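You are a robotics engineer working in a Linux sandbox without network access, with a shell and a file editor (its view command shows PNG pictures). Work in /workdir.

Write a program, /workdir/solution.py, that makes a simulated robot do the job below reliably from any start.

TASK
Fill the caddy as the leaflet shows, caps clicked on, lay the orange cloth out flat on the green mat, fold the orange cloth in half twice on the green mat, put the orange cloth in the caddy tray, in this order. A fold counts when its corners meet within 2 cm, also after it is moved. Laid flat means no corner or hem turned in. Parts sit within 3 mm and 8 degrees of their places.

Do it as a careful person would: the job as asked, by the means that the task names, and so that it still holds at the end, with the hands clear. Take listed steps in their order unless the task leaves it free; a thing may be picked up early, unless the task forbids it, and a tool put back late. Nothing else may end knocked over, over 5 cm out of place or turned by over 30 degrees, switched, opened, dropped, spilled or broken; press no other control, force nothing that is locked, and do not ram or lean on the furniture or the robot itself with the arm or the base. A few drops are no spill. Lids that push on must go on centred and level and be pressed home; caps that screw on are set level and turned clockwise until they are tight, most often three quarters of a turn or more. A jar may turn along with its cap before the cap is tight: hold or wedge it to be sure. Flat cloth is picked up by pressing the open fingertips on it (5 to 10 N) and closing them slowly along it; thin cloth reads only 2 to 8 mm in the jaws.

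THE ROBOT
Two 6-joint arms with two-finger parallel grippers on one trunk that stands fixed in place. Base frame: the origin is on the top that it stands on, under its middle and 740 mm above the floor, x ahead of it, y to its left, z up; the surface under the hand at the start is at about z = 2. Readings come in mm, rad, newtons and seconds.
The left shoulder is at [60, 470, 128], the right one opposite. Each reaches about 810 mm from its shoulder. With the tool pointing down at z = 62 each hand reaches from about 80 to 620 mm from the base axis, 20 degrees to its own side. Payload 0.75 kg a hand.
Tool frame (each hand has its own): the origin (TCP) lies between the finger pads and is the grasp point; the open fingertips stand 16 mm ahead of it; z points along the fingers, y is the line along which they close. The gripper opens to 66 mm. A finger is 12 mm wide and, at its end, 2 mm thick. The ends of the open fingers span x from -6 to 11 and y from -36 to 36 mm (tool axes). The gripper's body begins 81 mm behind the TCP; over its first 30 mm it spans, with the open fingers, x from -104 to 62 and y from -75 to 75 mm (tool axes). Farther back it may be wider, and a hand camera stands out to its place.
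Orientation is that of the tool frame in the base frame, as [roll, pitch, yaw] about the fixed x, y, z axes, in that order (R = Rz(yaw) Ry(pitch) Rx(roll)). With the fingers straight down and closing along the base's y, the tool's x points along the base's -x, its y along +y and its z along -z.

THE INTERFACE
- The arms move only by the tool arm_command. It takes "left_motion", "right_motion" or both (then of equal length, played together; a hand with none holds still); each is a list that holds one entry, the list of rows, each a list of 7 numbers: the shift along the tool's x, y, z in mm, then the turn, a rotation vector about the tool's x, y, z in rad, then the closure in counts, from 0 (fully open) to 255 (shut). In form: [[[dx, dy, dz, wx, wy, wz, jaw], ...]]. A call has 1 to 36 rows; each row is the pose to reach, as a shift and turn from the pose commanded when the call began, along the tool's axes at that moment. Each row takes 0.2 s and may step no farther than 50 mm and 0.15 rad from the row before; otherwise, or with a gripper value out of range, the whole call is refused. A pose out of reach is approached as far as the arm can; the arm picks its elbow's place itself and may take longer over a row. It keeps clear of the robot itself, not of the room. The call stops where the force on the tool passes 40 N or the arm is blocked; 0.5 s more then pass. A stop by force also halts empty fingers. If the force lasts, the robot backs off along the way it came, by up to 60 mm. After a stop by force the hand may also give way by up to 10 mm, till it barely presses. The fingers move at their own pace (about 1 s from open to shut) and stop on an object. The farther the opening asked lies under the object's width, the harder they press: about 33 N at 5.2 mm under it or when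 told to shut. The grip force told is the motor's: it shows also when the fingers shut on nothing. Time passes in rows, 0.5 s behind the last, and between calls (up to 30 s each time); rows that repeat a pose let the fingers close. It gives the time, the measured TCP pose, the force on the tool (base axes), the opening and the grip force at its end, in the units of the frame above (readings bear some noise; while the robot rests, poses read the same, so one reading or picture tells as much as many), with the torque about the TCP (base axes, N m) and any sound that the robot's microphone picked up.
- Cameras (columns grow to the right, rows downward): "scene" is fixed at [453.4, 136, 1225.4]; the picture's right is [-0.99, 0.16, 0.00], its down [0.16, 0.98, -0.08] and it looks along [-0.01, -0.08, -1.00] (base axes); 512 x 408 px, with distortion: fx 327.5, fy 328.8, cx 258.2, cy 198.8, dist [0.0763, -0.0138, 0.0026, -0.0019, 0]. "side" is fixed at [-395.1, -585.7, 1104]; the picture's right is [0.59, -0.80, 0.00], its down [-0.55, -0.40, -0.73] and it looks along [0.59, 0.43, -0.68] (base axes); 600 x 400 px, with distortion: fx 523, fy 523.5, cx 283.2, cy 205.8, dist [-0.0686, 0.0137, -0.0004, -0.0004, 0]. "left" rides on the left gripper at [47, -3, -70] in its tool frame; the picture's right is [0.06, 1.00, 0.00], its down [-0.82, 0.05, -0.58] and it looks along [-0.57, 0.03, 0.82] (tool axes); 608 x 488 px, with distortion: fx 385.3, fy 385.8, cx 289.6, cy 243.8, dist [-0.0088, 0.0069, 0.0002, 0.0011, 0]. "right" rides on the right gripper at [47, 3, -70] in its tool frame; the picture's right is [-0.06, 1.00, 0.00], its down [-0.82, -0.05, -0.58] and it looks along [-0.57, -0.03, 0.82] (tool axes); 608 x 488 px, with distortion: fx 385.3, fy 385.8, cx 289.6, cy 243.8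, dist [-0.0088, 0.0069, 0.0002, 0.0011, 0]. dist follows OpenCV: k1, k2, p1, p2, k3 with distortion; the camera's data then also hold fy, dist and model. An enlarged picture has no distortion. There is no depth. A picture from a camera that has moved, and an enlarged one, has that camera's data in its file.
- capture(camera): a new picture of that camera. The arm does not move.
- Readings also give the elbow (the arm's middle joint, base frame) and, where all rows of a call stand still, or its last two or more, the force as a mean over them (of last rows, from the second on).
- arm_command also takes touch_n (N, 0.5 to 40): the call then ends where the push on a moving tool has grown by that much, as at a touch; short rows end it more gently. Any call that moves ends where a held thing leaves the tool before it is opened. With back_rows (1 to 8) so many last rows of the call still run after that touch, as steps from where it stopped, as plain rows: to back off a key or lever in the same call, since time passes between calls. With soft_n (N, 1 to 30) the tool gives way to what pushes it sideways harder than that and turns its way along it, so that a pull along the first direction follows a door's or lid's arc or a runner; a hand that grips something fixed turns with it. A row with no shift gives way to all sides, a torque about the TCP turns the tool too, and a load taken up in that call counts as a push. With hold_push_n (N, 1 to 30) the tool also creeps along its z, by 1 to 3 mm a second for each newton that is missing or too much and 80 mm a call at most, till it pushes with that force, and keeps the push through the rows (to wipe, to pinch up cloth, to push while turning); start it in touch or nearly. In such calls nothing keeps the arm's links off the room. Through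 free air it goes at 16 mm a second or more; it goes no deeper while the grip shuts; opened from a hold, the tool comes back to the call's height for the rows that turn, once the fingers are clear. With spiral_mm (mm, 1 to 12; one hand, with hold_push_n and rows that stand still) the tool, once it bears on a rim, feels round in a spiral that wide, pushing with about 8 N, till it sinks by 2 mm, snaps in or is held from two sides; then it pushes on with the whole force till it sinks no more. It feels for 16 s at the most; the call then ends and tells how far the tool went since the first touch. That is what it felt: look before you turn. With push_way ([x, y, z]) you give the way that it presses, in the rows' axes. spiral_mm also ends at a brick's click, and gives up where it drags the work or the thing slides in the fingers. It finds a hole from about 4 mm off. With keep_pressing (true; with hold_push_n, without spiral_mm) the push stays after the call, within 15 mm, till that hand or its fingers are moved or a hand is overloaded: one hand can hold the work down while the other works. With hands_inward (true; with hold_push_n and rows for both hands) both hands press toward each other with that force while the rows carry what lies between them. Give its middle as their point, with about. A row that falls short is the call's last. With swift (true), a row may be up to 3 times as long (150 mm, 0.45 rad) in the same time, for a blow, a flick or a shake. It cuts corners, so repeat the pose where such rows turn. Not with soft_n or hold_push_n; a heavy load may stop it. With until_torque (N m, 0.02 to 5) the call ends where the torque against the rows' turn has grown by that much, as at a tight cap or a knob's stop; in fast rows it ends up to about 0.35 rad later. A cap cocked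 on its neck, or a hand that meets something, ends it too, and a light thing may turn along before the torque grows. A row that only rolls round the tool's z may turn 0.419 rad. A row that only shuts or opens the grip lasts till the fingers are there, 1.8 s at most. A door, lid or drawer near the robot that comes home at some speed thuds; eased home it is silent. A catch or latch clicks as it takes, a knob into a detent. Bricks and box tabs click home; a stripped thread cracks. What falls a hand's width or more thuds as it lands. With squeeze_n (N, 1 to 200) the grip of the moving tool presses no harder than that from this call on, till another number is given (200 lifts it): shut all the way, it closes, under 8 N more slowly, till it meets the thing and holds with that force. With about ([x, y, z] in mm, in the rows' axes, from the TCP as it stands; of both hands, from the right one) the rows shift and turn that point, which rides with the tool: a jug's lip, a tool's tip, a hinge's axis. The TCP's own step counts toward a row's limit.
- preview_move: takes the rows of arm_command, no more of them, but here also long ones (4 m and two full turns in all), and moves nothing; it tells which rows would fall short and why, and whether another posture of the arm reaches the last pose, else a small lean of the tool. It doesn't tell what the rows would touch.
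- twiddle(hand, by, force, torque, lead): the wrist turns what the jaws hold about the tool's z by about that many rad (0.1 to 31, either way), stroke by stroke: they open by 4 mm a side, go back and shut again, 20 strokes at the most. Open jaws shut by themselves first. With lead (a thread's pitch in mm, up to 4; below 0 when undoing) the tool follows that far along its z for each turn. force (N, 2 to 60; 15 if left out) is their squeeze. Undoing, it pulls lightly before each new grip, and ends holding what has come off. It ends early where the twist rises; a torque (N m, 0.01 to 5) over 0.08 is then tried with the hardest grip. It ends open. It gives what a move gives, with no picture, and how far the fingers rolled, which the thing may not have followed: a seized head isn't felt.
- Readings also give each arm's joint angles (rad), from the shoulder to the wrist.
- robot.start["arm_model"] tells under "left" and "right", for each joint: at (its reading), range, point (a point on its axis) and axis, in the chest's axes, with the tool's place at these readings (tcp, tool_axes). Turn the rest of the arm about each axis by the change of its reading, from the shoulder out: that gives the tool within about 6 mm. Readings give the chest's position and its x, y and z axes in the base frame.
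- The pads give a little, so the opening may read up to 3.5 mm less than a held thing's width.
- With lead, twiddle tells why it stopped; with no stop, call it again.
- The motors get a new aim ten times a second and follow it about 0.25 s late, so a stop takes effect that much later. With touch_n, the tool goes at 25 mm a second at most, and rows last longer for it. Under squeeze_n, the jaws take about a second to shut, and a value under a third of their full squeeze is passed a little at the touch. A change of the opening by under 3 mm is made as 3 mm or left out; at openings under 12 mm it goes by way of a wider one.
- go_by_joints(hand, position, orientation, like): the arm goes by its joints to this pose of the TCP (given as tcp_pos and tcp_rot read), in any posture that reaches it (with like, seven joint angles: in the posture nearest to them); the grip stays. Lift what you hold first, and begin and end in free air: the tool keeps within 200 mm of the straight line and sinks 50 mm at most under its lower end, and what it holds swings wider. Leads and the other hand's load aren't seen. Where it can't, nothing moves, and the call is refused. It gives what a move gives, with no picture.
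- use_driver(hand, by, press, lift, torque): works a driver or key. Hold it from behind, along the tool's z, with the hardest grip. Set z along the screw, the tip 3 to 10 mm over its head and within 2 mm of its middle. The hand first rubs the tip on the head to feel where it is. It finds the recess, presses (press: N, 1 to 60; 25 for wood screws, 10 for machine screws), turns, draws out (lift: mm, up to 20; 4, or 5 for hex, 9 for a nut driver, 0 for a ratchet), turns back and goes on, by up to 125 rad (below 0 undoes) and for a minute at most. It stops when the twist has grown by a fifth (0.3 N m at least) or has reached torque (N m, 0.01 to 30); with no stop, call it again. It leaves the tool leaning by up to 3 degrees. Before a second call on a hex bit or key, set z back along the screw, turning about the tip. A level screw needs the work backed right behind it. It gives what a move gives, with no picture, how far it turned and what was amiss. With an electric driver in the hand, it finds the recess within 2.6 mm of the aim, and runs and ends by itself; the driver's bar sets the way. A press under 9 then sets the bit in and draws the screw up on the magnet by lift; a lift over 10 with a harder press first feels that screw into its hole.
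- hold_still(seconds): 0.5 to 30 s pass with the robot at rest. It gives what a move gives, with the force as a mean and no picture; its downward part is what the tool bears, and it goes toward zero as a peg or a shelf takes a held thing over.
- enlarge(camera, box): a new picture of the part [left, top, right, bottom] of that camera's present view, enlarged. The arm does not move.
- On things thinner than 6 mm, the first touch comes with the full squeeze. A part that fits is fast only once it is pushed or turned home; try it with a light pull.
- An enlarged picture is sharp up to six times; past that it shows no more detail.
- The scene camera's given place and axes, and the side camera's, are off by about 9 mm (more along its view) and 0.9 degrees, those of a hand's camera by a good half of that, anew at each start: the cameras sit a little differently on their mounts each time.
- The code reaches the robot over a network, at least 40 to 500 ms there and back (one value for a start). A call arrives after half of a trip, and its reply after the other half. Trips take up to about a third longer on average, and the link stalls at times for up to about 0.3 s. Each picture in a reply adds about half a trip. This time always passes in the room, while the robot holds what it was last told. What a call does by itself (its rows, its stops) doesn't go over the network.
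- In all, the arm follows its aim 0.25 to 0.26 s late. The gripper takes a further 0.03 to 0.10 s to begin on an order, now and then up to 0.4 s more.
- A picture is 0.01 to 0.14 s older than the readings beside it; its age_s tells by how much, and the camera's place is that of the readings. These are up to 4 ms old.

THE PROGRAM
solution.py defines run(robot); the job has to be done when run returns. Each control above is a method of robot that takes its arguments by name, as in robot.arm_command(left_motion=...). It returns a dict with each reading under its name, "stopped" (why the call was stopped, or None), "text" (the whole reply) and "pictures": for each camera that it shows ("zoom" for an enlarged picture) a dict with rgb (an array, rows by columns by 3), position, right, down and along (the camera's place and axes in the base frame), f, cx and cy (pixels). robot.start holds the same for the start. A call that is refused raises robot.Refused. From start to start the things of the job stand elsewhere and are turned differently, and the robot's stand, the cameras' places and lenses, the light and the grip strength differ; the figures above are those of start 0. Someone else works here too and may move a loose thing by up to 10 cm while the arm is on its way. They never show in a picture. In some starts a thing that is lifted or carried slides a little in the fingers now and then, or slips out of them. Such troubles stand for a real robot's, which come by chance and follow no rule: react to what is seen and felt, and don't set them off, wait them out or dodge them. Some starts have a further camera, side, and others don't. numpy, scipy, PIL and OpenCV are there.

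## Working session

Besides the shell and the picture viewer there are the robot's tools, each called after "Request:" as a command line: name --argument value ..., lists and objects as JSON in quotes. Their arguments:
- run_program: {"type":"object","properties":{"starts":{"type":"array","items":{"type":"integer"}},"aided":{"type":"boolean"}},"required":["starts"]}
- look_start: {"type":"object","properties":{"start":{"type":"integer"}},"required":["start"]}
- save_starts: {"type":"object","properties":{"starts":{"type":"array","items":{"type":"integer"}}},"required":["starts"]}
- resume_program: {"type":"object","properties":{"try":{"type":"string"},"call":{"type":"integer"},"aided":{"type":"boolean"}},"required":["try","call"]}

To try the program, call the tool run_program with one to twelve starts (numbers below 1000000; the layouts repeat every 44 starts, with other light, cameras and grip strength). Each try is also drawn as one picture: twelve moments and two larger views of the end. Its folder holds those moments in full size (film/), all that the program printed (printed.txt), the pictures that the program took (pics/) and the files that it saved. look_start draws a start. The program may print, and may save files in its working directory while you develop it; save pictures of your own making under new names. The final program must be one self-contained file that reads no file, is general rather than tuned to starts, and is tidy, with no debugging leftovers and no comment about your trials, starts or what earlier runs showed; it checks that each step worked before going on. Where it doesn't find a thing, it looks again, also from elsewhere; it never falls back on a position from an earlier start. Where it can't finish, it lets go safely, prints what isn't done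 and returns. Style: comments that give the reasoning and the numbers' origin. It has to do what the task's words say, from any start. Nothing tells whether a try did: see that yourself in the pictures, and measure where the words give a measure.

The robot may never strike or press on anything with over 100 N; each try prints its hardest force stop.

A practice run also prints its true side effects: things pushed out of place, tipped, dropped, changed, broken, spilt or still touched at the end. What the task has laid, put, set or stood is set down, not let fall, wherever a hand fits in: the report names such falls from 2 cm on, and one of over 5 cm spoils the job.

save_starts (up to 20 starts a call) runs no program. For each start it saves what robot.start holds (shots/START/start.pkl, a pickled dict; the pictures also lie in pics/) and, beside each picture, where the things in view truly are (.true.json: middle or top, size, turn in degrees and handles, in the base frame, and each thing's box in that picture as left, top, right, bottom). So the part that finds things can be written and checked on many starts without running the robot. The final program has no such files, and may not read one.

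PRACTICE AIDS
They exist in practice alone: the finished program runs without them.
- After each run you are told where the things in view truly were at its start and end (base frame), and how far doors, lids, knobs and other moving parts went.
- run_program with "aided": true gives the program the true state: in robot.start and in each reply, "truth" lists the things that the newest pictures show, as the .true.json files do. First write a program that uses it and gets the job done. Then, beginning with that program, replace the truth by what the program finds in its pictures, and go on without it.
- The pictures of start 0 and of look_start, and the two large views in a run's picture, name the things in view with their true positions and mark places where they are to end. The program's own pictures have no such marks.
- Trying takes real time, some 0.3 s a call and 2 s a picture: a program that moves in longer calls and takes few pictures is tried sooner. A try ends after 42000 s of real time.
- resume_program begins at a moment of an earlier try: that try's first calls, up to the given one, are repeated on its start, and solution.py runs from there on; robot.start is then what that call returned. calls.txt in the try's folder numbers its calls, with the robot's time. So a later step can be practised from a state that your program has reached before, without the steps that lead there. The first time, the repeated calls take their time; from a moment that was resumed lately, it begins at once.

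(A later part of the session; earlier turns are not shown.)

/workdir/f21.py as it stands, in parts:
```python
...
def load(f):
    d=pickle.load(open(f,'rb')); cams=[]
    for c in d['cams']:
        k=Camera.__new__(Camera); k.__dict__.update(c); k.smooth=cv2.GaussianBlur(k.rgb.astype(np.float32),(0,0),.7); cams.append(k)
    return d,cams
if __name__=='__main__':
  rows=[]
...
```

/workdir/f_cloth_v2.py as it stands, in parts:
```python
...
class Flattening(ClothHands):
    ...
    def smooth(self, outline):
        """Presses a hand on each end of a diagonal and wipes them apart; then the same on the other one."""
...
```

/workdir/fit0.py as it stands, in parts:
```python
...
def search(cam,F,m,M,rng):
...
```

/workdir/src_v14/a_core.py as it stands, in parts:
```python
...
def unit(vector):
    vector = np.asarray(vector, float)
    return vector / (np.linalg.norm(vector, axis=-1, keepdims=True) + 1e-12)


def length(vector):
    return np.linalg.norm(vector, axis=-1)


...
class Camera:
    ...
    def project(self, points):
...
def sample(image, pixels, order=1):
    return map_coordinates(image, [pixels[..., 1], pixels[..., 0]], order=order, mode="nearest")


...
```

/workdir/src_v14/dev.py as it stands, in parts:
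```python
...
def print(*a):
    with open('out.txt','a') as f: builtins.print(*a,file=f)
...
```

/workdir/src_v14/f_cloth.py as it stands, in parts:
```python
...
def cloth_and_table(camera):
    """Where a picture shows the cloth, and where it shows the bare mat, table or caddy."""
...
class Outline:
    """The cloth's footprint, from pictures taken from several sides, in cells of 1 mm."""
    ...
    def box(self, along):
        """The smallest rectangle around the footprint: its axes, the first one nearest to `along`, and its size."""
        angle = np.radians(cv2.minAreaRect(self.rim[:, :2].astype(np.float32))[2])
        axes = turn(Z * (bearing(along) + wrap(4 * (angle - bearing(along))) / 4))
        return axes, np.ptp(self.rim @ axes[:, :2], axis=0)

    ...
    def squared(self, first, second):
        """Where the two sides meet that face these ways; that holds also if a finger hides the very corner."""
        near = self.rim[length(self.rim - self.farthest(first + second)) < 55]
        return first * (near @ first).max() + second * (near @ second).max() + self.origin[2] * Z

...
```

View /workdir/v/a.png

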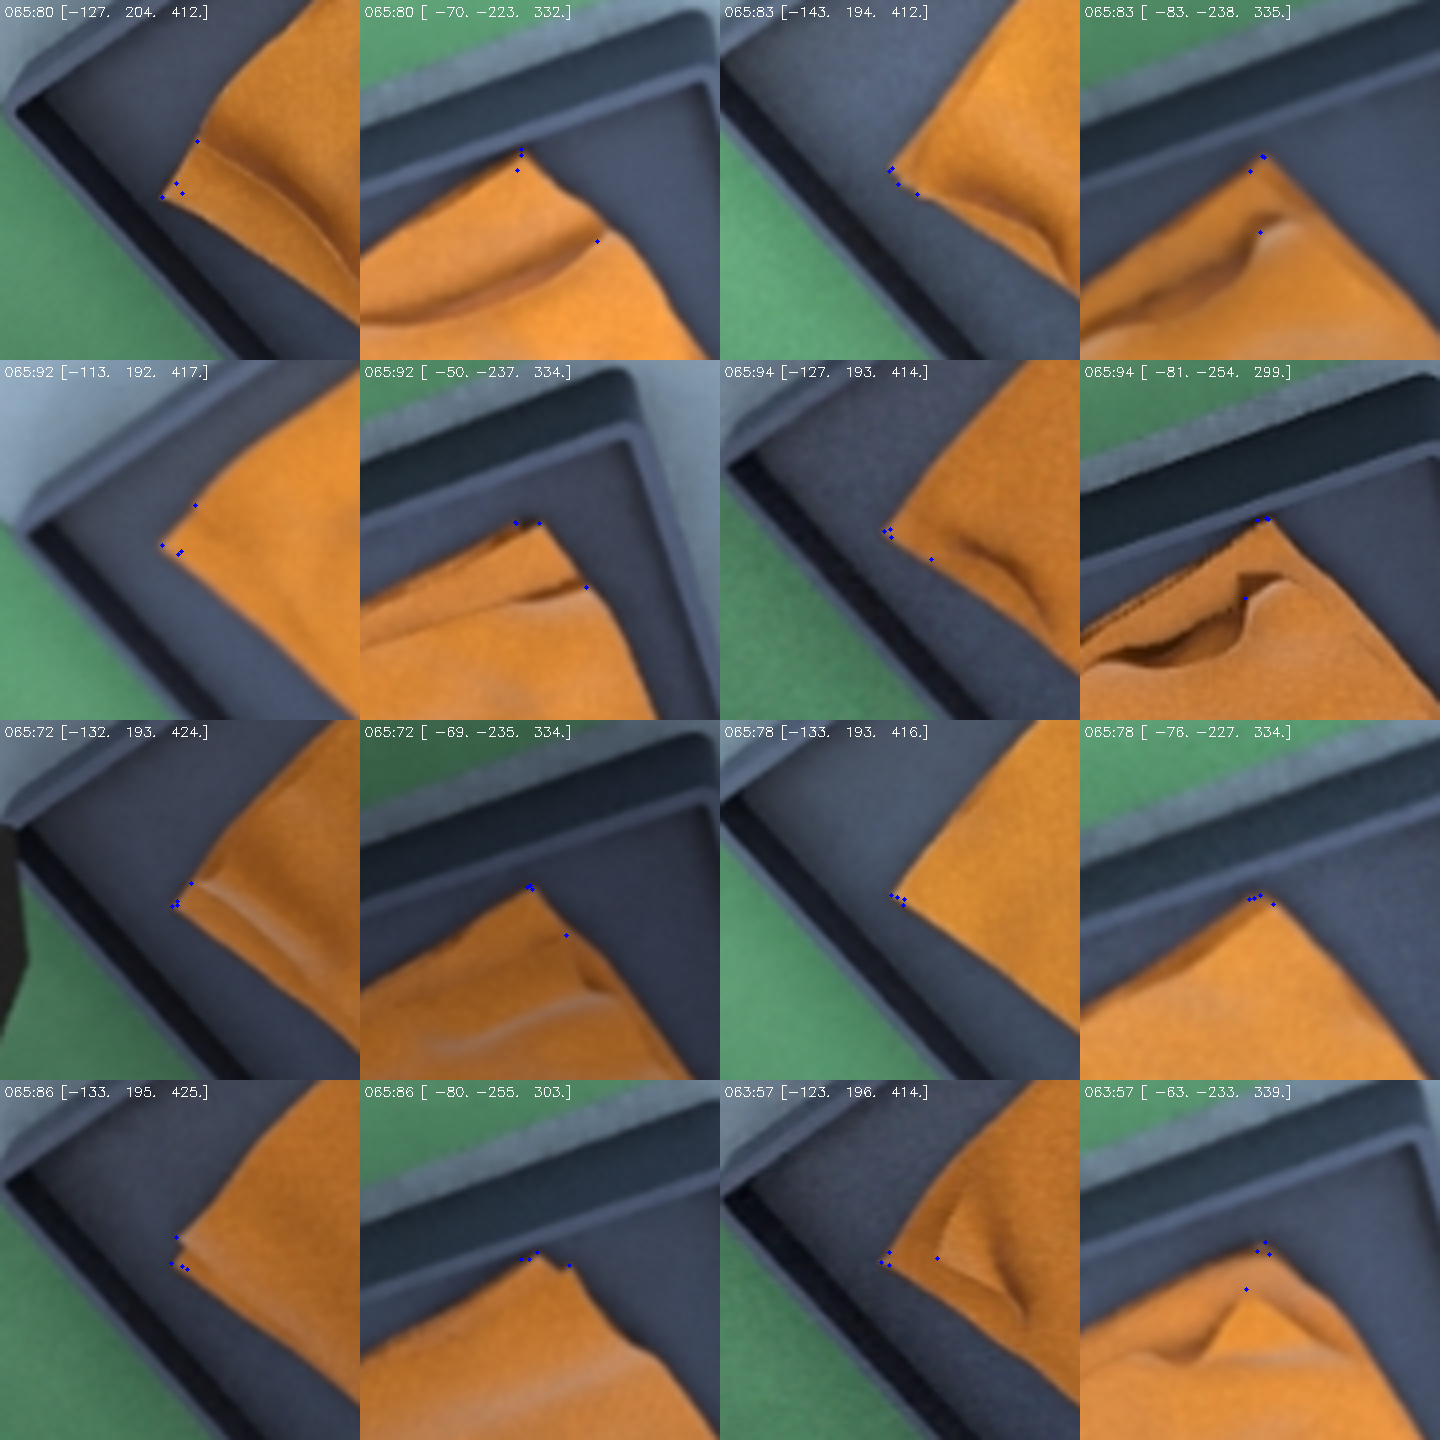

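```bash
cd /workdir && grep -h "beyond\||out \||pinched\||flat" runs/065_start*/out.txt | cut -c1-75 | head -40; for s in 73 82 98; do echo == $s; python3 kl.py 065 $s 'square|setback|taut|far|apex|rub ' | cut -c1-1500 | head -30; done
```

```text
K #281 t=521 w=2587 |flat | [65.9, 65.4] |[[217, 89, 4], [214, -188, 5], [4
K #357 t=663 w=3097 |flat | [65.9, 65.6] |[[218, 83, 3], [215, -193, 3], [4
K #418 t=772 w=4156 |beyond [  3. -12.] | [65.9, 65.8] |[[486, -173, 22], [
K #430 t=793 w=4235 |pinched [389,-94,,,7] [,296,-400,,262] | [2.7, 65.8] |
K #252 t=453 w=2322 |flat | [65.9, 65.7] |[[211, -195, 3], [485, -195, 3], 
K #316 t=565 w=3149 |beyond [ 2. -7.] | [66.1, 66.1] |[[487, -168, 3], [481
K #329 t=587 w=3218 |pinched [386,-94,,,7] [,295,-400,,262] | [8.1, 66.1] |
K #343 t=616 w=3447 |out 88 | [66.1, 66.1] |[[258, 205, 6], [259, 206, 5], 
K #221 t=346 w=1866 |flat | [65.9, 65.9] |[[209, -191, 3], [484, -196, 3], 
K #281 t=444 w=2590 |beyond [  6. -10.] | [65.9, 65.6] |[[495, -163, 3], [4
K #293 t=461 w=2653 |pinched [388,-92,,,6] [,298,-397,,262] | [3.2, 65.6] |
K #307 t=487 w=2852 |out 96 | [65.9, 65.6] |[[268, 199, 6], [271, 199, 6], 
K #164 t=248 w=1476 |flat | [65.9, 65.6] |[[206, -180, 3], [478, -189, 11],
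K #240 t=364 w=1960 |flat | [65.9, 65.6] |[[206, -183, 3], [477, -186, 11],
K #302 t=456 w=2658 |beyond [ 2. -8.] | [65.9, 65.9] |[[489, -162, 8], [480
K #315 t=474 w=2721 |pinched [391,-88,,,8] [,296,-399,,266] | [9.6, 65.9] |
K #329 t=498 w=2882 |out 81 | [65.9, 65.9] |[[257, 194, 12], [260, 199, 10]
K #260 t=366 w=2465 |flat | [65.9, 65.6] |[[210, -195, 5], [485, -196, 3], 
K #317 t=447 w=3087 |beyond [ 7. -7.] | [65.9, 65.9] |[[497, -159, 4], [493
K #328 t=462 w=3150 |pinched [396,-92,,10] [,295,-397,,264] | [3.2, 65.9] |
K #342 t=486 w=3376 |out 98 | [65.9, 65.9] |[[276, 206, 9], [272, 205, 6], 
K #177 t=304 w=1717 |flat | [66.0, 66.0] |[[222, -196, 3], [488, -193, 17],
K #285 t=487 w=2494 |flat | [66.0, 65.6] |[[495, -192, 3], [496, 74, 13], [
K #341 t=580 w=3291 |beyond [ 5. -9.] | [66.0, 65.6] |[[497, -156, 4], [498
K #353 t=599 w=3350 |pinched [400,-89,,,7] [,295,-398,,264] | [3.2, 65.6] |
K #367 t=625 w=3594 |out 92 | [66.0, 65.6] |[[271, 206, 6], [273, 206, 5], 
K #180 t=343 w=2131 |flat | [66.0, 65.6] |[[206, -192, 3], [481, -195, 5], 
K #253 t=483 w=2620 |flat | [65.6, 66.0] |[[209, -197, 3], [486, -192, 4], 
K #308 t=587 w=3376 |beyond [ 17. -11.] | [65.6, 66.0] |[[500, -165, 4], [4
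K #317 t=471 w=2681 |flat | [66.0, 65.5] |[[226, -186, 3], [499, -195, 3], 
K #393 t=589 w=3177 |flat | [66.0, 65.5] |[[223, -191, 3], [497, -191, 3], 
K #456 t=682 w=4087 |beyond [  8. -11.] | [66.0, 65.8] |[[502, -172, 4], [4
K #468 t=700 w=4171 |pinched [405,-90,,,8] [,296,-395,,266] | [8.6, 65.8] |
K #482 t=725 w=4425 |out 79 | [66.0, 65.8] |[[245, 209, 10], [251, 209, 6],
K #215 t=318 w=2014 |flat | [65.8, 66.0] |[[219, -189, 5], [223, 88, 3], [4
K #277 t=410 w=2693 |beyond [  9. -11.] | [66.0, 65.5] |[[505, -161, 3], [4
K #290 t=427 w=2747 |pinched [406,-85,,12] [,295,-399,,267] | [3.0, 65.5] |
K #304 t=450 w=2946 |out 86 | [66.0, 65.5] |[[264, 197, 7], [275, 208, 19],
K #272 t=447 w=2776 |flat | [65.5, 65.5] |[[219, -192, 5], [495, -195, 5], 
K #352 t=592 w=3343 |flat | [65.5, 65.9] |[[217, -191, 5], [493, -193, 5], 
== 73
73 
  #133 square 0.152 sides [ 57. 140.  91. 145.] flaws [1.1 2.7 1.9 1.2] off [ -42. -351.] [65.7, 66.0] [[262,-427,1],[332,-490,1],[282,-481,23],[302,-308,5]] 0.1859.0
  #143 far 1.0/255- c3:4/0.85 [65.7, 2.2] [[158,-302,3],[223,-434,12],[207,-421,24],[261,-160,3]] 0.442.0
  #148 far 0.9/259T c3:73/0.89 [65.7, 2.2] [[130,-132,1],[223,-312,12],[207,-299,25],[213,-42,8]] 0.4441.0
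  #160 taut 272 from 237 asked 283 F27 [1.9, 2.2] [[80,-65,173],[144,-232,292],[125,-222,300],[112,53,294]] 0.33321.0
  #169 square 0.500 sides [189. 265.  64. 238.] flaws [1.9 5.  1.  0.4] off [ 19. -29.] [65.7, 66.0] [[240,-46,4],[406,-237,3],[368,-211,6],[353,59,7]] 0.532.0
  #179 far 2.9/272T c3:17/0.07 [65.7, 1.9] [[192,-221,1],[232,-427,14],[263,-194,18],[234,-132,15]] 0.3848.0
  #193 taut 292 from 221 asked 314 F34 [1.9, 1.9] [[85,-65,313],[146,-277,291],[132,-96,152],[140,68,297]] 0.24328.0
  #210 apex 1.9 c2:20/0.29 [1.9, 66.0] [[315,0,12],[429,-206,3],[225,-79,20],[386,69,23]] 0.4729.0
  #222 taut 208 from 192 asked 220 F-7 [1.9, 1.9] [[544,-73,296],[578,-116,86],[539,-194,288],[511,36,269]] 0.21320.0
  #234 square 0.605 sides [ 55. 303. 267. 269.] flaws [4.  0.4 1.9 4. ] off [-83. -11.] [66.0, 66.0] [[220,-59,8],[432,-133,5],[170,-191,4],[165,46,4]] 0.6427.0
  #250 taut 225 from 210 asked 239 F1 [1.9, 1.9] [[546,-197,78],[544,-204,286],[556,16,281],[585,51,90]] 0.12318.0
  #263 square 0.938 sides [245. 257. 264. 268.] flaws [4.6 0.7 2.5 1.9] off [-40. -23.] [66.0, 66.0] [[423,-223,3],[157,-188,1],[193,79,7],[435,27,25]] 0.9525.0
  #279 square 0.962 sides [268. 256. 271. 263.] flaws [3.6 0.9 0.5 1.2] off [10. -7.] [65.7, 66.0] [[487,-203,3],[215,-187,3],[225,80,7],[488,59,9]] 0.9711.0
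  #296 square 0.964 sides [268. 251. 271. 272.] flaws [4.1 1.1 0.6 0.8] off [-24.  -2.] [65.4, 66.0] [[460,-192,3],[186,-190,2],[188,84,6],[453,68,10]] 0.9810.0
  #296 rub 0 [65.4, 66.0] [[460,-192,3],[186,-190,2],[188,84,6],[453,68,10]] 0.9810.0
  #319 square 0.950 sides [267. 256. 269. 268.] flaws [3.3 0.7 0.6 0.4] off [-20.   1.] [66.0, 65.4] [[461,-188,3],[186,-186,2],[198,85,6],[458,74,10]] 0.9611.0 NOTDONE 1
== 82
82 
  #145 square 0.182 sides [ 85. 187.  45. 151.] flaws [1.6 0.6 2.3 4.3] off [ -26. -368.] [65.7, 66.0] [[275,-488,1],[323,-559,1],[279,-514,46],[393,-378,4]] 0.271.0
  #157 far 2.4/295T c3:3/0.13 [65.7, 1.7] [[152,-280,1],[249,-429,10],[273,-187,6],[262,-120,3]] 0.451.0
  #171 taut 321 from 253 asked 327 F12 [2.3, 1.7] [[98,-139,208],[175,-325,290],[137,-125,168],[161,32,290]] 0.28319.0
  #189 apex 0.7 c0:3/0.96 [2.3, 65.7] [[256,-75,3],[448,-259,3],[253,-136,3],[415,30,3]] 0.4334.0
  #202 taut 221 from 186 asked 230 F1 [2.3, 1.7] [[554,-230,285],[566,-231,79],[529,22,83],[551,10,277]] 0.09318.0
  #214 square 0.698 sides [211. 236. 221. 254.] flaws [1.2 1.4 0.7 1.5] off [-47.  -6.] [66.0, 65.7] [[250,-210,7],[439,-201,3],[391,9,3],[219,52,5]] 0.7226.0
  #229 taut 209 from 205 asked 223 F-2 [2.6, 1.7] [[554,-203,302],[585,-182,59],[530,9,99],[573,26,296]] 0.15321.0
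  #242 square 0.770 sides [208. 248. 239. 248.] flaws [1.3 1.4 2.7 2.1] off [-32.  19.] [66.0, 65.3] [[219,-205,17],[458,-178,3],[412,77,1],[228,51,4]] 0.7925.0
  #255 far 2.6/299T c3:31/0.10 [66.0, 1.7] [[254,-306,8],[224,-426,12],[248,-194,3],[241,-147,3]] 0.4338.0
  #268 taut 319 from 261 asked 328 F4 [1.7, 1.7] [[70,-179,212],[147,-314,295],[175,-120,159],[173,18,298]] 0.36321.0
  #285 apex 0.6 c0:38/0.97 [1.7, 66.0] [[271,-155,7],[419,-280,3],[287,-106,3],[433,24,11]] 0.4429.0
  #297 taut 236 from 221 asked 249 F-5 [1.7, 3.0] [[551,-236,308],[594,-270,129],[519,-38,69],[566,19,296]] 0.14321.0
  #309 square 0.777 sides [212. 268. 225. 261.] flaws [0.4 0.5 0.8 1.6] off [-72. -16.] [65.3, 66.0] [[200,-213,8],[387,-243,3],[403,29,3],[227,46,11]] 0.7916.0
  #326 setback a move was stopped: stopped in row 1 (right hand): the held thing left the tool; the commanded pose is now the measured one [2.0, 0.0] [[134,103,1],[116,-45,81],[153,50,302],[212,38,80]] 0.12312.0
  #341 square 0.277 sides [163. 153. 117. 151.] flaws [4.7 3.7 2.  0.9] off [-29.  36.] [65.3, 66.0] [[210,-41,7],[335,-120,3],[320,69,9],[359,-41,3]] 0.350.0
  #355 far 2.6/317T c2:20/0.09 [65.3, 1.7] [[214,-435,20],[173,-288,12],[245,-89,18],[222,-188,7]] 0.3542.0
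  #368 taut 333 from 277 asked 334 F12 [1.7, 1.7] [[142,-336,299],[138,-171,138],[132,43,293],[81,-148,221]] 0.24323.0
  #387 apex 0.5 c1:2/0.98 [1.7, 66.0] [[441,-290,14],[239,-158,4],[406,52,16],[263,-108,4]] 0.4927.0
  #398 taut 238 from 232 asked 244 F-6 [1.7, 2.0] [[540,-210,79],[547,-237,291],[533,17,273],[568,-201,313]] 0.14318.0
  #410 square 0.595 sides [303.  84. 242. 280.] flaws [5.1 1.  4.3 5.1] off [-84. -67.] [65.3, 65.7] [[427,-249,3],[170,-235,1],[173,26,7],[254,-182,6]] 0.6218.0 NOTDONE 1
== 98
98 
  #75 square 0.179 sides [ 89. 166.  96. 113.] flaws [1.  8.4 5.6 3.3] off [ -17. -389.] [65.7, 65.9] [[292,-454,1],[331,-542,1],[272,-471,40],[380,-353,2]] 0.1965.0
  #87 far 1.7/224T c3:5/0.40 [65.7, 1.9] [[200,-276,20],[262,-410,1],[286,-238,3],[220,-189,3]] 0.3343.0
  #103 taut 290 from 204 asked 309 F38 [2.1, 1.9] [[118,-125,153],[170,-247,238],[184,-62,264],[168,80,286]] 0.24347.0
  #122 apex 1.0 c0:5/0.83 [1.9, 65.9] [[213,-62,7],[445,-153,6],[367,-49,3],[433,72,9]] 0.5448.0
  #134 taut 236 from 218 asked 245 F-9 [2.1, 2.3] [[555,-203,284],[578,-119,87],[569,64,174],[568,59,282]] 0.15326.0
  #146 square 0.682 sides [172. 239. 253. 258.] flaws [3.9 0.8 8.6 4. ] off [-62.  -7.] [65.9, 65.9] [[170,-170,2],[423,-159,13],[350,67,3],[214,84,5]] 0.734.0
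  #157 far 1.3/347T c3:3/0.67 [65.9, 1.9] [[242,-269,3],[221,-431,13],[245,-205,3],[251,-67,4]] 0.5835.0
  #167 taut 336 from 306 asked 336 F12 [1.9, 1.9] [[127,-128,157],[149,-309,294],[184,-125,152],[151,61,291]] 0.39317.0
  #185 apex 1.2 c0:8/0.72 [1.9, 65.9] [[230,-83,10],[399,-291,4],[294,-125,4],[411,61,6]] 0.5626.0
  #196 taut 228 from 213 asked 243 F-6 [1.9, 1.9] [[547,-200,287],[566,-201,76],[550,59,89],[542,37,280]] 0.11318.0
  #208 square 0.932 sides [263. 266. 267. 265.] flaws [0.5 0.5 1.1 2.1] off [-44.  -6.] [65.9, 65.5] [[168,-179,1],[436,-208,5],[449,63,3],[186,88,5]] 0.9411.0
  #223 square 0.969 sides [272. 271. 271. 265.] flaws [0.5 1.1 0.3 1.2] off [2. 1.] [65.9, 65.9] [[222,-187,4],[495,-194,4],[491,82,3],[217,82,6]] 0.989.0
  #237 square 0.976 sides [271. 271. 274. 265.] flaws [0.4 1.1 3.4 0.3] off [-5.  1.] [65.7, 65.9] [[214,-191,5],[489,-193,4],[487,81,3],[214,85,6]] 0.998.0
  #254 square 0.977 sides [273. 267. 273. 272.] flaws [0.6 1.1 0.7 0.7] off [26. -1.] [65.5, 65.7] [[246,-195,5],[522,-194,5],[518,78,3],[243,81,6]] 0.987.0
  #272 square 0.978 sides [272. 269. 273. 273.] flaws [0.3 0.4 0.5 0.6] off [ 1. -1.] [65.5, 65.5] [[219,-192,5],[495,-195,5],[495,79,3],[220,84,6]] 0.988.0
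  #290 setback the pinch did not gather the cloth evenly [36.1, 36.1] [[225,-185,5],[495,-181,4],[495,70,3],[222,72,6]] 0.9116.0 The cloth has to be laid out again: the pinch did not gather the cloth evenly.
  #303 square 0.899 sides [270. 245. 269. 254.] flaws [0.4 1.1 0.4 0.4] off [2. 0.] [65.9, 65.9] [[225,-185,5],[495,-181,4],[495,70,3],[222,72,6]] 0.9116.0
  #317 square 0.958 sides [275. 251. 276. 267.] flaws [0.3 1.  1.9 0.3] off [-3. -0.] [65.7, 65.9] [[218,-194,5],[494,-184,5],[495,71,3],[219,84,5]] 0.9713.0
  #334 square 0.987 sides [275. 269. 275. 272.] flaws [0.6 0.8 0.5 0.5] off [32. -3.] [65.5, 65.5] [[251,-197,5],[527,-195,5],[525,78,3],[248,78,5]] 0.988.0
  #352 square 0.983 sides [275. 267. 276. 273.] flaws [0.8 0.7 0.4 0.5] off [-0.  0.] [65.5, 65.9] [[217,-191,5],[493,-193,5],[496,78,3],[219,85,6]] 1.08.0
  #370 setback the pinch did not gather the cloth evenly [35.7, 35.5] [[222,-181,5],[497,-176,5],[493,72,3],[220,74,5]] 0.916.0 The cloth has to be laid out again: the pinch did not gather the cloth evenly.
  #383 square 0.901 sides [271. 243. 274. 250.] flaws [0.4 0.6 0.5 0.4] off [1. 3.] [65.5, 65.9] [[222,-181,5],[497,-176,5],[493,72,3],[220,74,5]] 0.916.0 NOTDONE 1
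```

```bash
cd /workdir && cat > f22.py <<'E'
import sys,glob,re,numpy as np
for r in sys.argv[1:]:
  for f in sorted(glob.glob(f'runs/{r}_start*/out.txt')):
    order=None;w=None;sq=''
    for l in open(f):
        m=re.match(r'K #(\d+) .*?\|(.*?)\| (\[.*?\]) \|(\[\[.*\]\]) (\S+) (\S+)',l)
        if not m: continue
        C=np.array(eval(m[4]),float); tag=m[2].split()[0]
        if tag=='square': sq=re.search(r'sides (\[.*?\])',m[2])[1]+' top'+m[6]
        if tag=='flat': order=[np.argmax(C@w) for w in([1,1,0],[1,-1,0],[-1,-1,0],[-1,1,0])]; C0=C[order]; w=0
        if order is None or w is None: continue
        K=C[order]
        if tag=='pinch': w=m[3]; d=(K-C0)[:,1]; top=m[6]
        if w and tag in('setback','box'):
            print(f[5:-8].replace('_start',':'),w,'dy',d.astype(int),'top',top,sq,'->', 'REJ' if tag=='setback' else 'far %s near %s'%((K[1]-K[0])[:2].astype(int),(K[2]-K[3])[:2].astype(int))); w=None
E
python3 f22.py 055 061 062 063 064 065 | sort -k2,3 | cut -c1-170 | head -80
```

```text
065:86 [1.6, 1.2] dy [-11  26  12 -16] top 17.0 [272. 265. 276. 267.] top17.0 -> REJ
064:62 [1.6, 1.6] dy [-10  14  10 -20] top 13.0 [273. 269. 272. 269.] top11.0 -> far [ -8 -10] near [-4  0]
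065:72 [1.6, 1.6] dy [-10  21  12 -18] top 23.0 [273. 270. 272. 270.] top8.0 -> far [-2  3] near [ 3 -1]
065:86 [1.6, 1.6] dy [-12  19  10 -18] top 17.0 [269. 267. 272. 267.] top13.0 -> far [-2 -6] near [-2  0]
063:59 [1.6, 1.8] dy [-10  17  12 -18] top 16.0 [275. 268. 269. 267.] top8.0 -> far [-2 -1] near [6 5]
062:45 [1.7, 1.7] dy [-11  20  13 -18] top 14.0 [270. 268. 274. 272.] top9.0 -> far [-3 -2] near [-1  0]
062:45 [1.7, 1.7] dy [-11  20  14 -17] top 16.0 [271. 268. 269. 273.] top8.0 -> far [-4 -5] near [0 2]
063:49 [1.7, 1.7] dy [-13  18  12 -19] top 19.0 [272. 270. 273. 271.] top8.0 -> far [-6 -1] near [1 0]
065:90 [1.7, 1.7] dy [ -8  20  12 -19] top 17.0 [270. 271. 277. 271.] top7.0 -> far [ 1 -2] near [ 1 -2]
061:66 [1.7, 2.0] dy [-15  15  -5 -13] top 16.0 [272. 268. 269. 274.] top9.0 -> far [23  6] near [-152 -121]
061:70 [1.7, 2.0] dy [-16  17  10 -19] top 18.0 [275. 274. 271. 268.] top12.0 -> far [-9  9] near [1 1]
064:64 [1.7, 2.0] dy [-11  21  12 -18] top 17.0 [271. 268. 270. 262.] top17.0 -> far [ 4 -5] near [13  4]
064:49 [1.7, 4.5] dy [-14  13  12 -19] top 16.0 [276. 275. 272. 269.] top7.0 -> REJ
065:69 [1.8, 0.0] dy [ -3   0  13 -20] top 14.0 [270. 268. 271. 267.] top9.0 -> REJ
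063:61 [1.8, 1.6] dy [-12  31   9 -20] top 25.0 [269. 267. 269. 272.] top8.0 -> far [-8  0] near [-7  0]
055:1 [1.8, 1.8] dy [-15  16  10 -17] top 17.0 [274. 269. 272. 271.] top10.0 -> far [-9 -6] near [-1  0]
055:23 [1.8, 1.8] dy [-12  20  12 -15] top 21.0 [270. 270. 272. 267.] top12.0 -> far [ 1 -6] near [3 0]
055:33 [1.8, 1.8] dy [-13  16  12 -20] top 16.0 [273. 271. 270. 268.] top11.0 -> far [-3  3] near [-3 -4]
061:54 [1.8, 1.8] dy [-12  15  14 -18] top 17.0 [273. 264. 271. 274.] top8.0 -> far [-7 -7] near [-4  1]
061:76 [1.8, 1.8] dy [-15  17  14 -12] top 16.0 [273. 271. 270. 268.] top8.0 -> far [-7 -1] near [2 3]
061:84 [1.8, 1.8] dy [-14  14  12 -16] top 16.0 [272. 274. 274. 268.] top11.0 -> far [ 2 -3] near [5 3]
062:44 [1.8, 1.8] dy [-11  19  13 -17] top 19.0 [273. 270. 275. 272.] top12.0 -> far [ 3 -2] near [5 0]
062:44 [1.8, 1.8] dy [-13  15  14 -18] top 16.0 [269. 269. 273. 271.] top10.0 -> far [ 2 -2] near [ 0 -2]
063:51 [1.8, 1.8] dy [-12  18  26 -19] top 17.0 [274. 270. 278. 268.] top15.0 -> far [-11   0] near [-3 20]
063:55 [1.8, 1.8] dy [-11  17  14 -18] top 16.0 [274. 269. 273. 270.] top9.0 -> far [ 5 -4] near [4 2]
063:61 [1.8, 1.8] dy [-10  18  13 -19] top 17.0 [271. 270. 271. 271.] top8.0 -> far [-4  0] near [1 2]
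064:59 [1.8, 1.8] dy [-11  18  12 -19] top 24.0 [269. 270. 272. 270.] top10.0 -> far [-3 -4] near [ 3 -1]
065:69 [1.8, 1.8] dy [-12  18  14 -16] top 21.0 [269. 272. 275. 271.] top9.0 -> far [ 1 -3] near [3 0]
061:74 [1.8, 1.9] dy [-16  14  14 -18] top 16.0 [275. 270. 271. 273.] top7.0 -> far [ 3 -3] near [5 1]
062:79 [1.8, 2.0] dy [-12  18  14 -15] top 16.0 [276. 269. 268. 268.] top9.0 -> far [-3 -1] near [7 3]
055:3 [1.9, 1.6] dy [-13  17  13 -14] top 16.0 [273. 271. 275. 270.] top8.0 -> far [2 5] near [5 1]
062:63 [1.9, 1.9] dy [-11  18  14 -14] top 16.0 [272. 271. 272. 269.] top9.0 -> far [ 5 -3] near [7 3]
063:50 [1.9, 1.9] dy [-12  17  13 -17] top 17.0 [271. 269. 273. 272.] top8.0 -> far [ 4 -6] near [4 3]
064:60 [1.9, 1.9] dy [ -9  21  11 -16] top 22.0 [272. 272. 275. 269.] top8.0 -> far [ 3 -2] near [5 4]
064:65 [1.9, 1.9] dy [ -9  18  13 -17] top 18.0 [272. 269. 272. 271.] top10.0 -> far [ 0 -2] near [6 0]
065:83 [1.9, 1.9] dy [-13  15  14 -19] top 16.0 [273. 268. 272. 273.] top7.0 -> far [ 0 -5] near [3 0]
063:60 [1.9, 2.1] dy [-13  19   9 -14] top 17.0 [275. 271. 272. 267.] top9.0 -> far [-9 -3] near [-3  4]
062:77 [1.9, 2.7] dy [-13  41  11 -20] top 16.0 [266. 273. 270. 269.] top14.0 -> far [ 4 29] near [ 6 -6]
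063:43 [1.9, 5.1] dy [ -9  18  13 -20] top 14.0 [272. 267. 272. 276.] top8.0 -> REJ
065:98 [1.9, 6.3] dy [ -7  17  12 -19] top 17.0 [275. 267. 276. 273.] top8.0 -> REJ
061:67 [1.9, 7.0] dy [-21  14  15 -13] top 23.0 [270. 268. 272. 266.] top15.0 -> REJ
061:82 [2.0, 1.3] dy [ -9  17  15 -13] top 15.0 [271. 272. 274. 270.] top11.0 -> far [ 15 -26] near [2 4]
064:68 [2.0, 1.6] dy [-10  17  13 -19] top 16.0 [272. 270. 272. 274.] top9.0 -> far [ -3 -17] near [-3  2]
061:66 [2.0, 1.7] dy [-12  16  14 -12] top 21.0 [267. 268. 277. 270.] top10.0 -> far [ 8 -1] near [ 8 -1]
061:75 [2.0, 2.0] dy [-12  16  13 -16] top 22.0 [271. 267. 274. 269.] top13.0 -> far [0 1] near [3 2]
063:52 [2.0, 2.0] dy [-11  17  13 -17] top 18.0 [268. 268. 273. 271.] top9.0 -> far [-3 -3] near [-4  2]
063:52 [2.0, 2.0] dy [-14  18  13 -19] top 17.0 [269. 269. 273. 273.] top9.0 -> far [-3  0] near [ 1 -1]
062:53 [2.0, 2.3] dy [ -8  24  10 -23] top 16.0 [272. 270. 271. 273.] top8.0 -> far [-7 -2] near [2 1]
062:58 [2.0, 2.4] dy [-10  14  14 -17] top 17.0 [267. 266. 271. 266.] top8.0 -> far [ 4 -4] near [2 0]
064:61 [2.0, 2.5] dy [-17  14   9 -15] top 16.0 [275. 272. 272. 273.] top8.0 -> far [-3 -4] near [ 3 -6]
062:85 [2.0, 3.2] dy [-10  19  13 -18] top 17.0 [272. 269. 274. 274.] top7.0 -> far [-1  0] near [4 0]
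063:51 [2.0, 8.8] dy [-33  21   9 -16] top 25.0 [271. 268. 276. 266.] top9.0 -> REJ
063:43 [2.1, 1.9] dy [-14  17  12 -19] top 16.0 [272. 272. 277. 272.] top7.0 -> far [ 12 -13] near [0 1]
065:78 [2.2, 2.4] dy [-12  17  12 -20] top 16.0 [274. 271. 272. 273.] top7.0 -> far [ 0 -1] near [4 1]
064:49 [2.2, 2.5] dy [-11  15  13 -21] top 16.0 [275. 269. 275. 273.] top8.0 -> far [-3 -1] near [1 1]
063:57 [2.3, 1.7] dy [-13  14  13 -19] top 16.0 [272. 274. 277. 273.] top9.0 -> far [0 0] near [ 4 -1]
065:94 [2.3, 3.5] dy [-11  16  13 -19] top 17.0 [273. 268. 273. 274.] top10.0 -> far [-1 -2] near [-1 -1]
062:58 [2.4, 1.7] dy [-13  18  31 -30] top 17.0 [267. 269. 274. 268.] top14.0 -> far [-14  -2] near [-29   9]
062:48 [2.4, 3.2] dy [ -9  17  13 -17] top 17.0 [273. 270. 269. 270.] top9.0 -> far [-1 -3] near [4 5]
062:71 [2.4, 4.1] dy [-12  18  12 -20] top 16.0 [273. 270. 268. 274.] top9.0 -> far [-2 -3] near [4 3]
061:81 [2.5, 2.1] dy [-14  15  12 -18] top 16.0 [270. 268. 276. 274.] top14.0 -> far [-1 -1] near [ 2 -1]
063:77 [2.7, 3.6] dy [-11  19  12 -20] top 16.0 [274. 271. 273. 271.] top7.0 -> far [-4  0] near [1 0]
055:9 [2.9, 3.1] dy [-16  12  13 -18] top 16.0 [275. 271. 269. 273.] top8.0 -> far [-4 -1] near [-1  1]
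065:92 [3.1, 1.9] dy [ -9  16  13 -18] top 16.0 [272. 268. 272. 269.] top14.0 -> far [-2 -1] near [ 2 -4]
062:56 [3.5, 2.0] dy [-12  18  12 -19] top 16.0 [271. 268. 273. 273.] top9.0 -> far [-2 -4] near [-1  0]
061:81 [3.7, 2.5] dy [-13  17  14 -14] top 17.0 [272. 272. 268. 269.] top12.0 -> far [-4 -2] near [0 0]
065:80 [3.8, 3.5] dy [ -9  21  12 -17] top 16.0 [273. 271. 273. 262.] top11.0 -> far [-8  7] near [-3 -2]
061:46 [4.0, 1.9] dy [-12  18  11 -18] top 20.0 [272. 273. 274. 266.] top8.0 -> far [ 1 -1] near [ 3 -3]
065:98 [4.8, 1.7] dy [-12  15  13 -16] top 16.0 [272. 269. 273. 273.] top8.0 -> REJ
064:52 [5.3, 2.0] dy [-12  17  12 -14] top 16.0 [272. 273. 274. 267.] top9.0 -> REJ
061:46 [5.3, 2.7] dy [-19  36   5 -27] top 17.0 [270. 271. 278. 266.] top8.0 -> far [10 32] near [11 -6]
065:92 [6.0, 5.5] dy [-11  19  10 -14] top 19.0 [270. 272. 272. 262.] top13.0 -> REJ
064:68 [6.2, 1.6] dy [-11  16  24 -25] top 16.0 [273. 271. 278. 267.] top12.0 -> REJ
```

```bash
cd /workdir && cat > f23.py <<'E'
# dark-line detector on saved tray pictures
from f21 import *
def measure(o,cams,show=None):
    axes=o.box(-Y)[0]; tail,out=axes[:,0],-axes[:,1]
    corner=o.squared(tail,out)
    cam=max(cams,key=lambda c:unit(c.position-corner)@tail)
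    red=cam.smooth[...,0]; cloth=cloth_and_table(cam)[0]
    a,b=np.meshgrid(np.arange(-14,46,.5),np.arange(-14,60,.5),indexing='ij')
    P=corner-a[...,None]*tail-b[...,None]*out; P[...,2]=7
    px=cam.project(P); R=sample(red,px); M=sample(cloth.astype(np.float32),px)
    closed=cv2.morphologyEx(R,cv2.MORPH_CLOSE,np.ones((25,1))); dark=(1-R/closed)*(distance_transform_edt(M>.5)>3)
    edge=a[np.argmax(M>.5,0),0]; e=np.median(edge[(b[0]>8)&(b[0]<50)])
    band=(b[0]>4)&(b[0]<45)
    prof=np.sort(dark[:,band],1)[:,-12]   # seen over 6 mm at least
    res=[(a[:,0][prof>t].max()-e if (prof>t).any() else 0) for t in(.08,.12,.16,.22)]
    img=np.hstack([np.dstack([sample(cam.rgb[...,k].astype(np.float32),px) for k in(2,1,0)]),np.dstack([np.clip(dark*800,0,255)]*3)]).astype(np.uint8)
    return res,img
if __name__=='__main__':
  rows=[]
  for f in sorted(glob.glob('runs/06[1-5]_start*/o*.pkl')):
    d=pickle.load(open(f,'rb'))
    if not d['tag'].startswith('box') or d['C'][:,1].mean()<60 or np.ptp(d['C'],axis=0).max()>60: continue
    d,cams=load(f); C=d['C']; o=Outline(cams,d['around']); res,img=measure(o,cams)
    sp=length(C[:,None]-C).max(); top=np.argmax(C[:,2]); rest=np.delete(C,top,0)
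    rows.append((sp,f[5:-4].replace('_start',':'),res,(C[top]-rest.mean(0)).round(),d['tag'],img))
  rows.sort(key=lambda r:r[0]); ims=[]
  for sp,n,res,v,tag,img in rows:
    print('%3.0f'%sp,n,np.round(res),v,tag); cv2.putText(img,'%s %.0f'%(n[:6],sp),(2,12),0,.4,(255,255,255),1); ims.append(img)
  while len(ims)%5: ims.append(ims[0]*0)
  cv2.imwrite('v/a.png',np.vstack([np.hstack(ims[i:i+5]) for i in range(0,len(ims),5)]))
E
python3 f23.py 2>&1 | head -50
```

```text
  5 063:55/o600 [0 0 0 0] [-2.  0.  3.] box [146. 137.] fill 0.952 hidden 0
  5 062:63/o233 [0 0 0 0] [-1.  1.  4.] box [146. 135.] fill 0.958 hidden 0
  6 062:71/o239 [0 0 0 0] [-4.  1.  4.] box [145. 137.] fill 0.958 hidden 0
  7 063:77/o630 [0 0 0 0] [3. 2. 4.] box [145. 137.] fill 0.950 hidden 0
  7 063:50/o472 [10.  9.  0.  0.] [ 0. -0.  3.] box [147. 133.] fill 0.961 hidden 0
  7 065:78/o307 [0 0 0 0] [-5.  1.  4.] box [149. 135.] fill 0.950 hidden 0
  9 062:85/o232 [0 0 0 0] [-0. -3.  2.] box [145. 137.] fill 0.952 hidden 0
 12 062:48/o295 [0 0 0 0] [1. 1. 3.] box [146. 132.] fill 0.966 hidden 0
 12 061:76/o287 [0 0 0 0] [ 7. -2.  1.] box [143. 137.] fill 0.935 hidden 0
 12 065:86/o367 [0 0 0 0] [-9.  6.  1.] box [149. 136.] fill 0.958 hidden 0
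 13 062:79/o232 [0 0 0 0] [ 5. -3.  5.] box [147. 136.] fill 0.940 hidden 0
 13 062:45/o257 [0 0 0 0] [ 2. -5.  3.] box [147. 134.] fill 0.942 hidden 0
 14 061:76/o274 [0 0 0 0] [ 2. -8.  2.] box [144. 138.] fill 0.934 hidden 0
 14 061:74/o283 [0 0 0 0] [-2.  8.  3.] box [148. 144.] fill 0.890 hidden 0
 15 061:46/o440 [0 0 0 0] [-4. -2.  5.] box [145. 138.] fill 0.945 hidden 0
 15 064:49/o307 [17. 16. 15.  0.] [-7. 11.  2.] box [146. 137.] fill 0.966 hidden 0
 16 065:72/o343 [0 0 0 0] [-5. 12.  8.] box [146. 138.] fill 0.956 hidden 0
 16 064:60/o286 [0 0 0 0] [-6. 11.  4.] box [143. 142.] fill 0.958 hidden 0
 17 063:57/o555 [24. 24. 23. 22.] [-5. -4.  5.] box [146. 136.] fill 0.958 hidden 0
 17 062:45/o573 [14. 13.  0.  0.] [ 7. -9.  4.] box [144. 137.] fill 0.942 hidden 0
 18 062:53/o234 [17. 17. 16. 16.] [-7. 11.  5.] box [146. 140.] fill 0.943 hidden 0
 19 061:70/o390 [0 0 0 0] [-4. -9. 11.] box [149. 143.] fill 0.929 hidden 0
 20 065:94/o304 [26. 24. 24. 23.] [10. 11. 13.] box [146. 137.] fill 0.948 hidden 0
 21 065:69/o446 [28. 27. 27. 26.] [-6.  6. 18.] box [151. 139.] fill 0.938 hidden 0
 21 065:83/o342 [26. 26. 24. 24.] [ 4.  9. 16.] box [146. 135.] fill 0.963 hidden 0
 21 062:44/o279 [0 0 0 0] [-10.  -8.   2.] box [160. 141.] fill 0.892 hidden 0
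 24 063:59/o488 [0 0 0 0] [12. -2.  5.] box [156. 138.] fill 0.912 hidden 0
 25 065:92/o482 [26. 26. 26. 25.] [-10.  19.   9.] box [149. 138.] fill 0.942 hidden 0
 26 061:46/o451 [0 0 0 0] [-3. -7. 25.] box [144. 135.] fill 0.911 hidden 0
 29 062:56/o227 [0 0 0 0] [ 3. 16.  1.] box [153. 148.] fill 0.927 hidden 0
 29 061:74/o272 [0 0 0 0] [ -0. -17.   0.] box [146. 147.] fill 0.922 hidden 0
 30 065:80/o329 [37. 36. 36. 35.] [-12.  22.  12.] box [147. 138.] fill 0.927 hidden 0
 30 062:77/o247 [15. 14. 14. 13.] [ 0.  5. 12.] box [151. 138.] fill 0.925 hidden 0
 31 061:70/o403 [16. 16.  0.  0.] [-2. -2. 27.] box [149. 144.] fill 0.846 hidden 0
 33 064:68/o351 [33. 32. 32. 32.] [-12.  23.   9.] box [148. 144.] fill 0.930 hidden 0
 34 063:60/o493 [38. 38. 38. 37.] [-10.  22.  15.] box [149. 143.] fill 0.945 hidden 0
 36 063:43/o699 [0 0 0 0] [ 7. 27.  1.] box [146. 148.] fill 0.959 hidden 0
```

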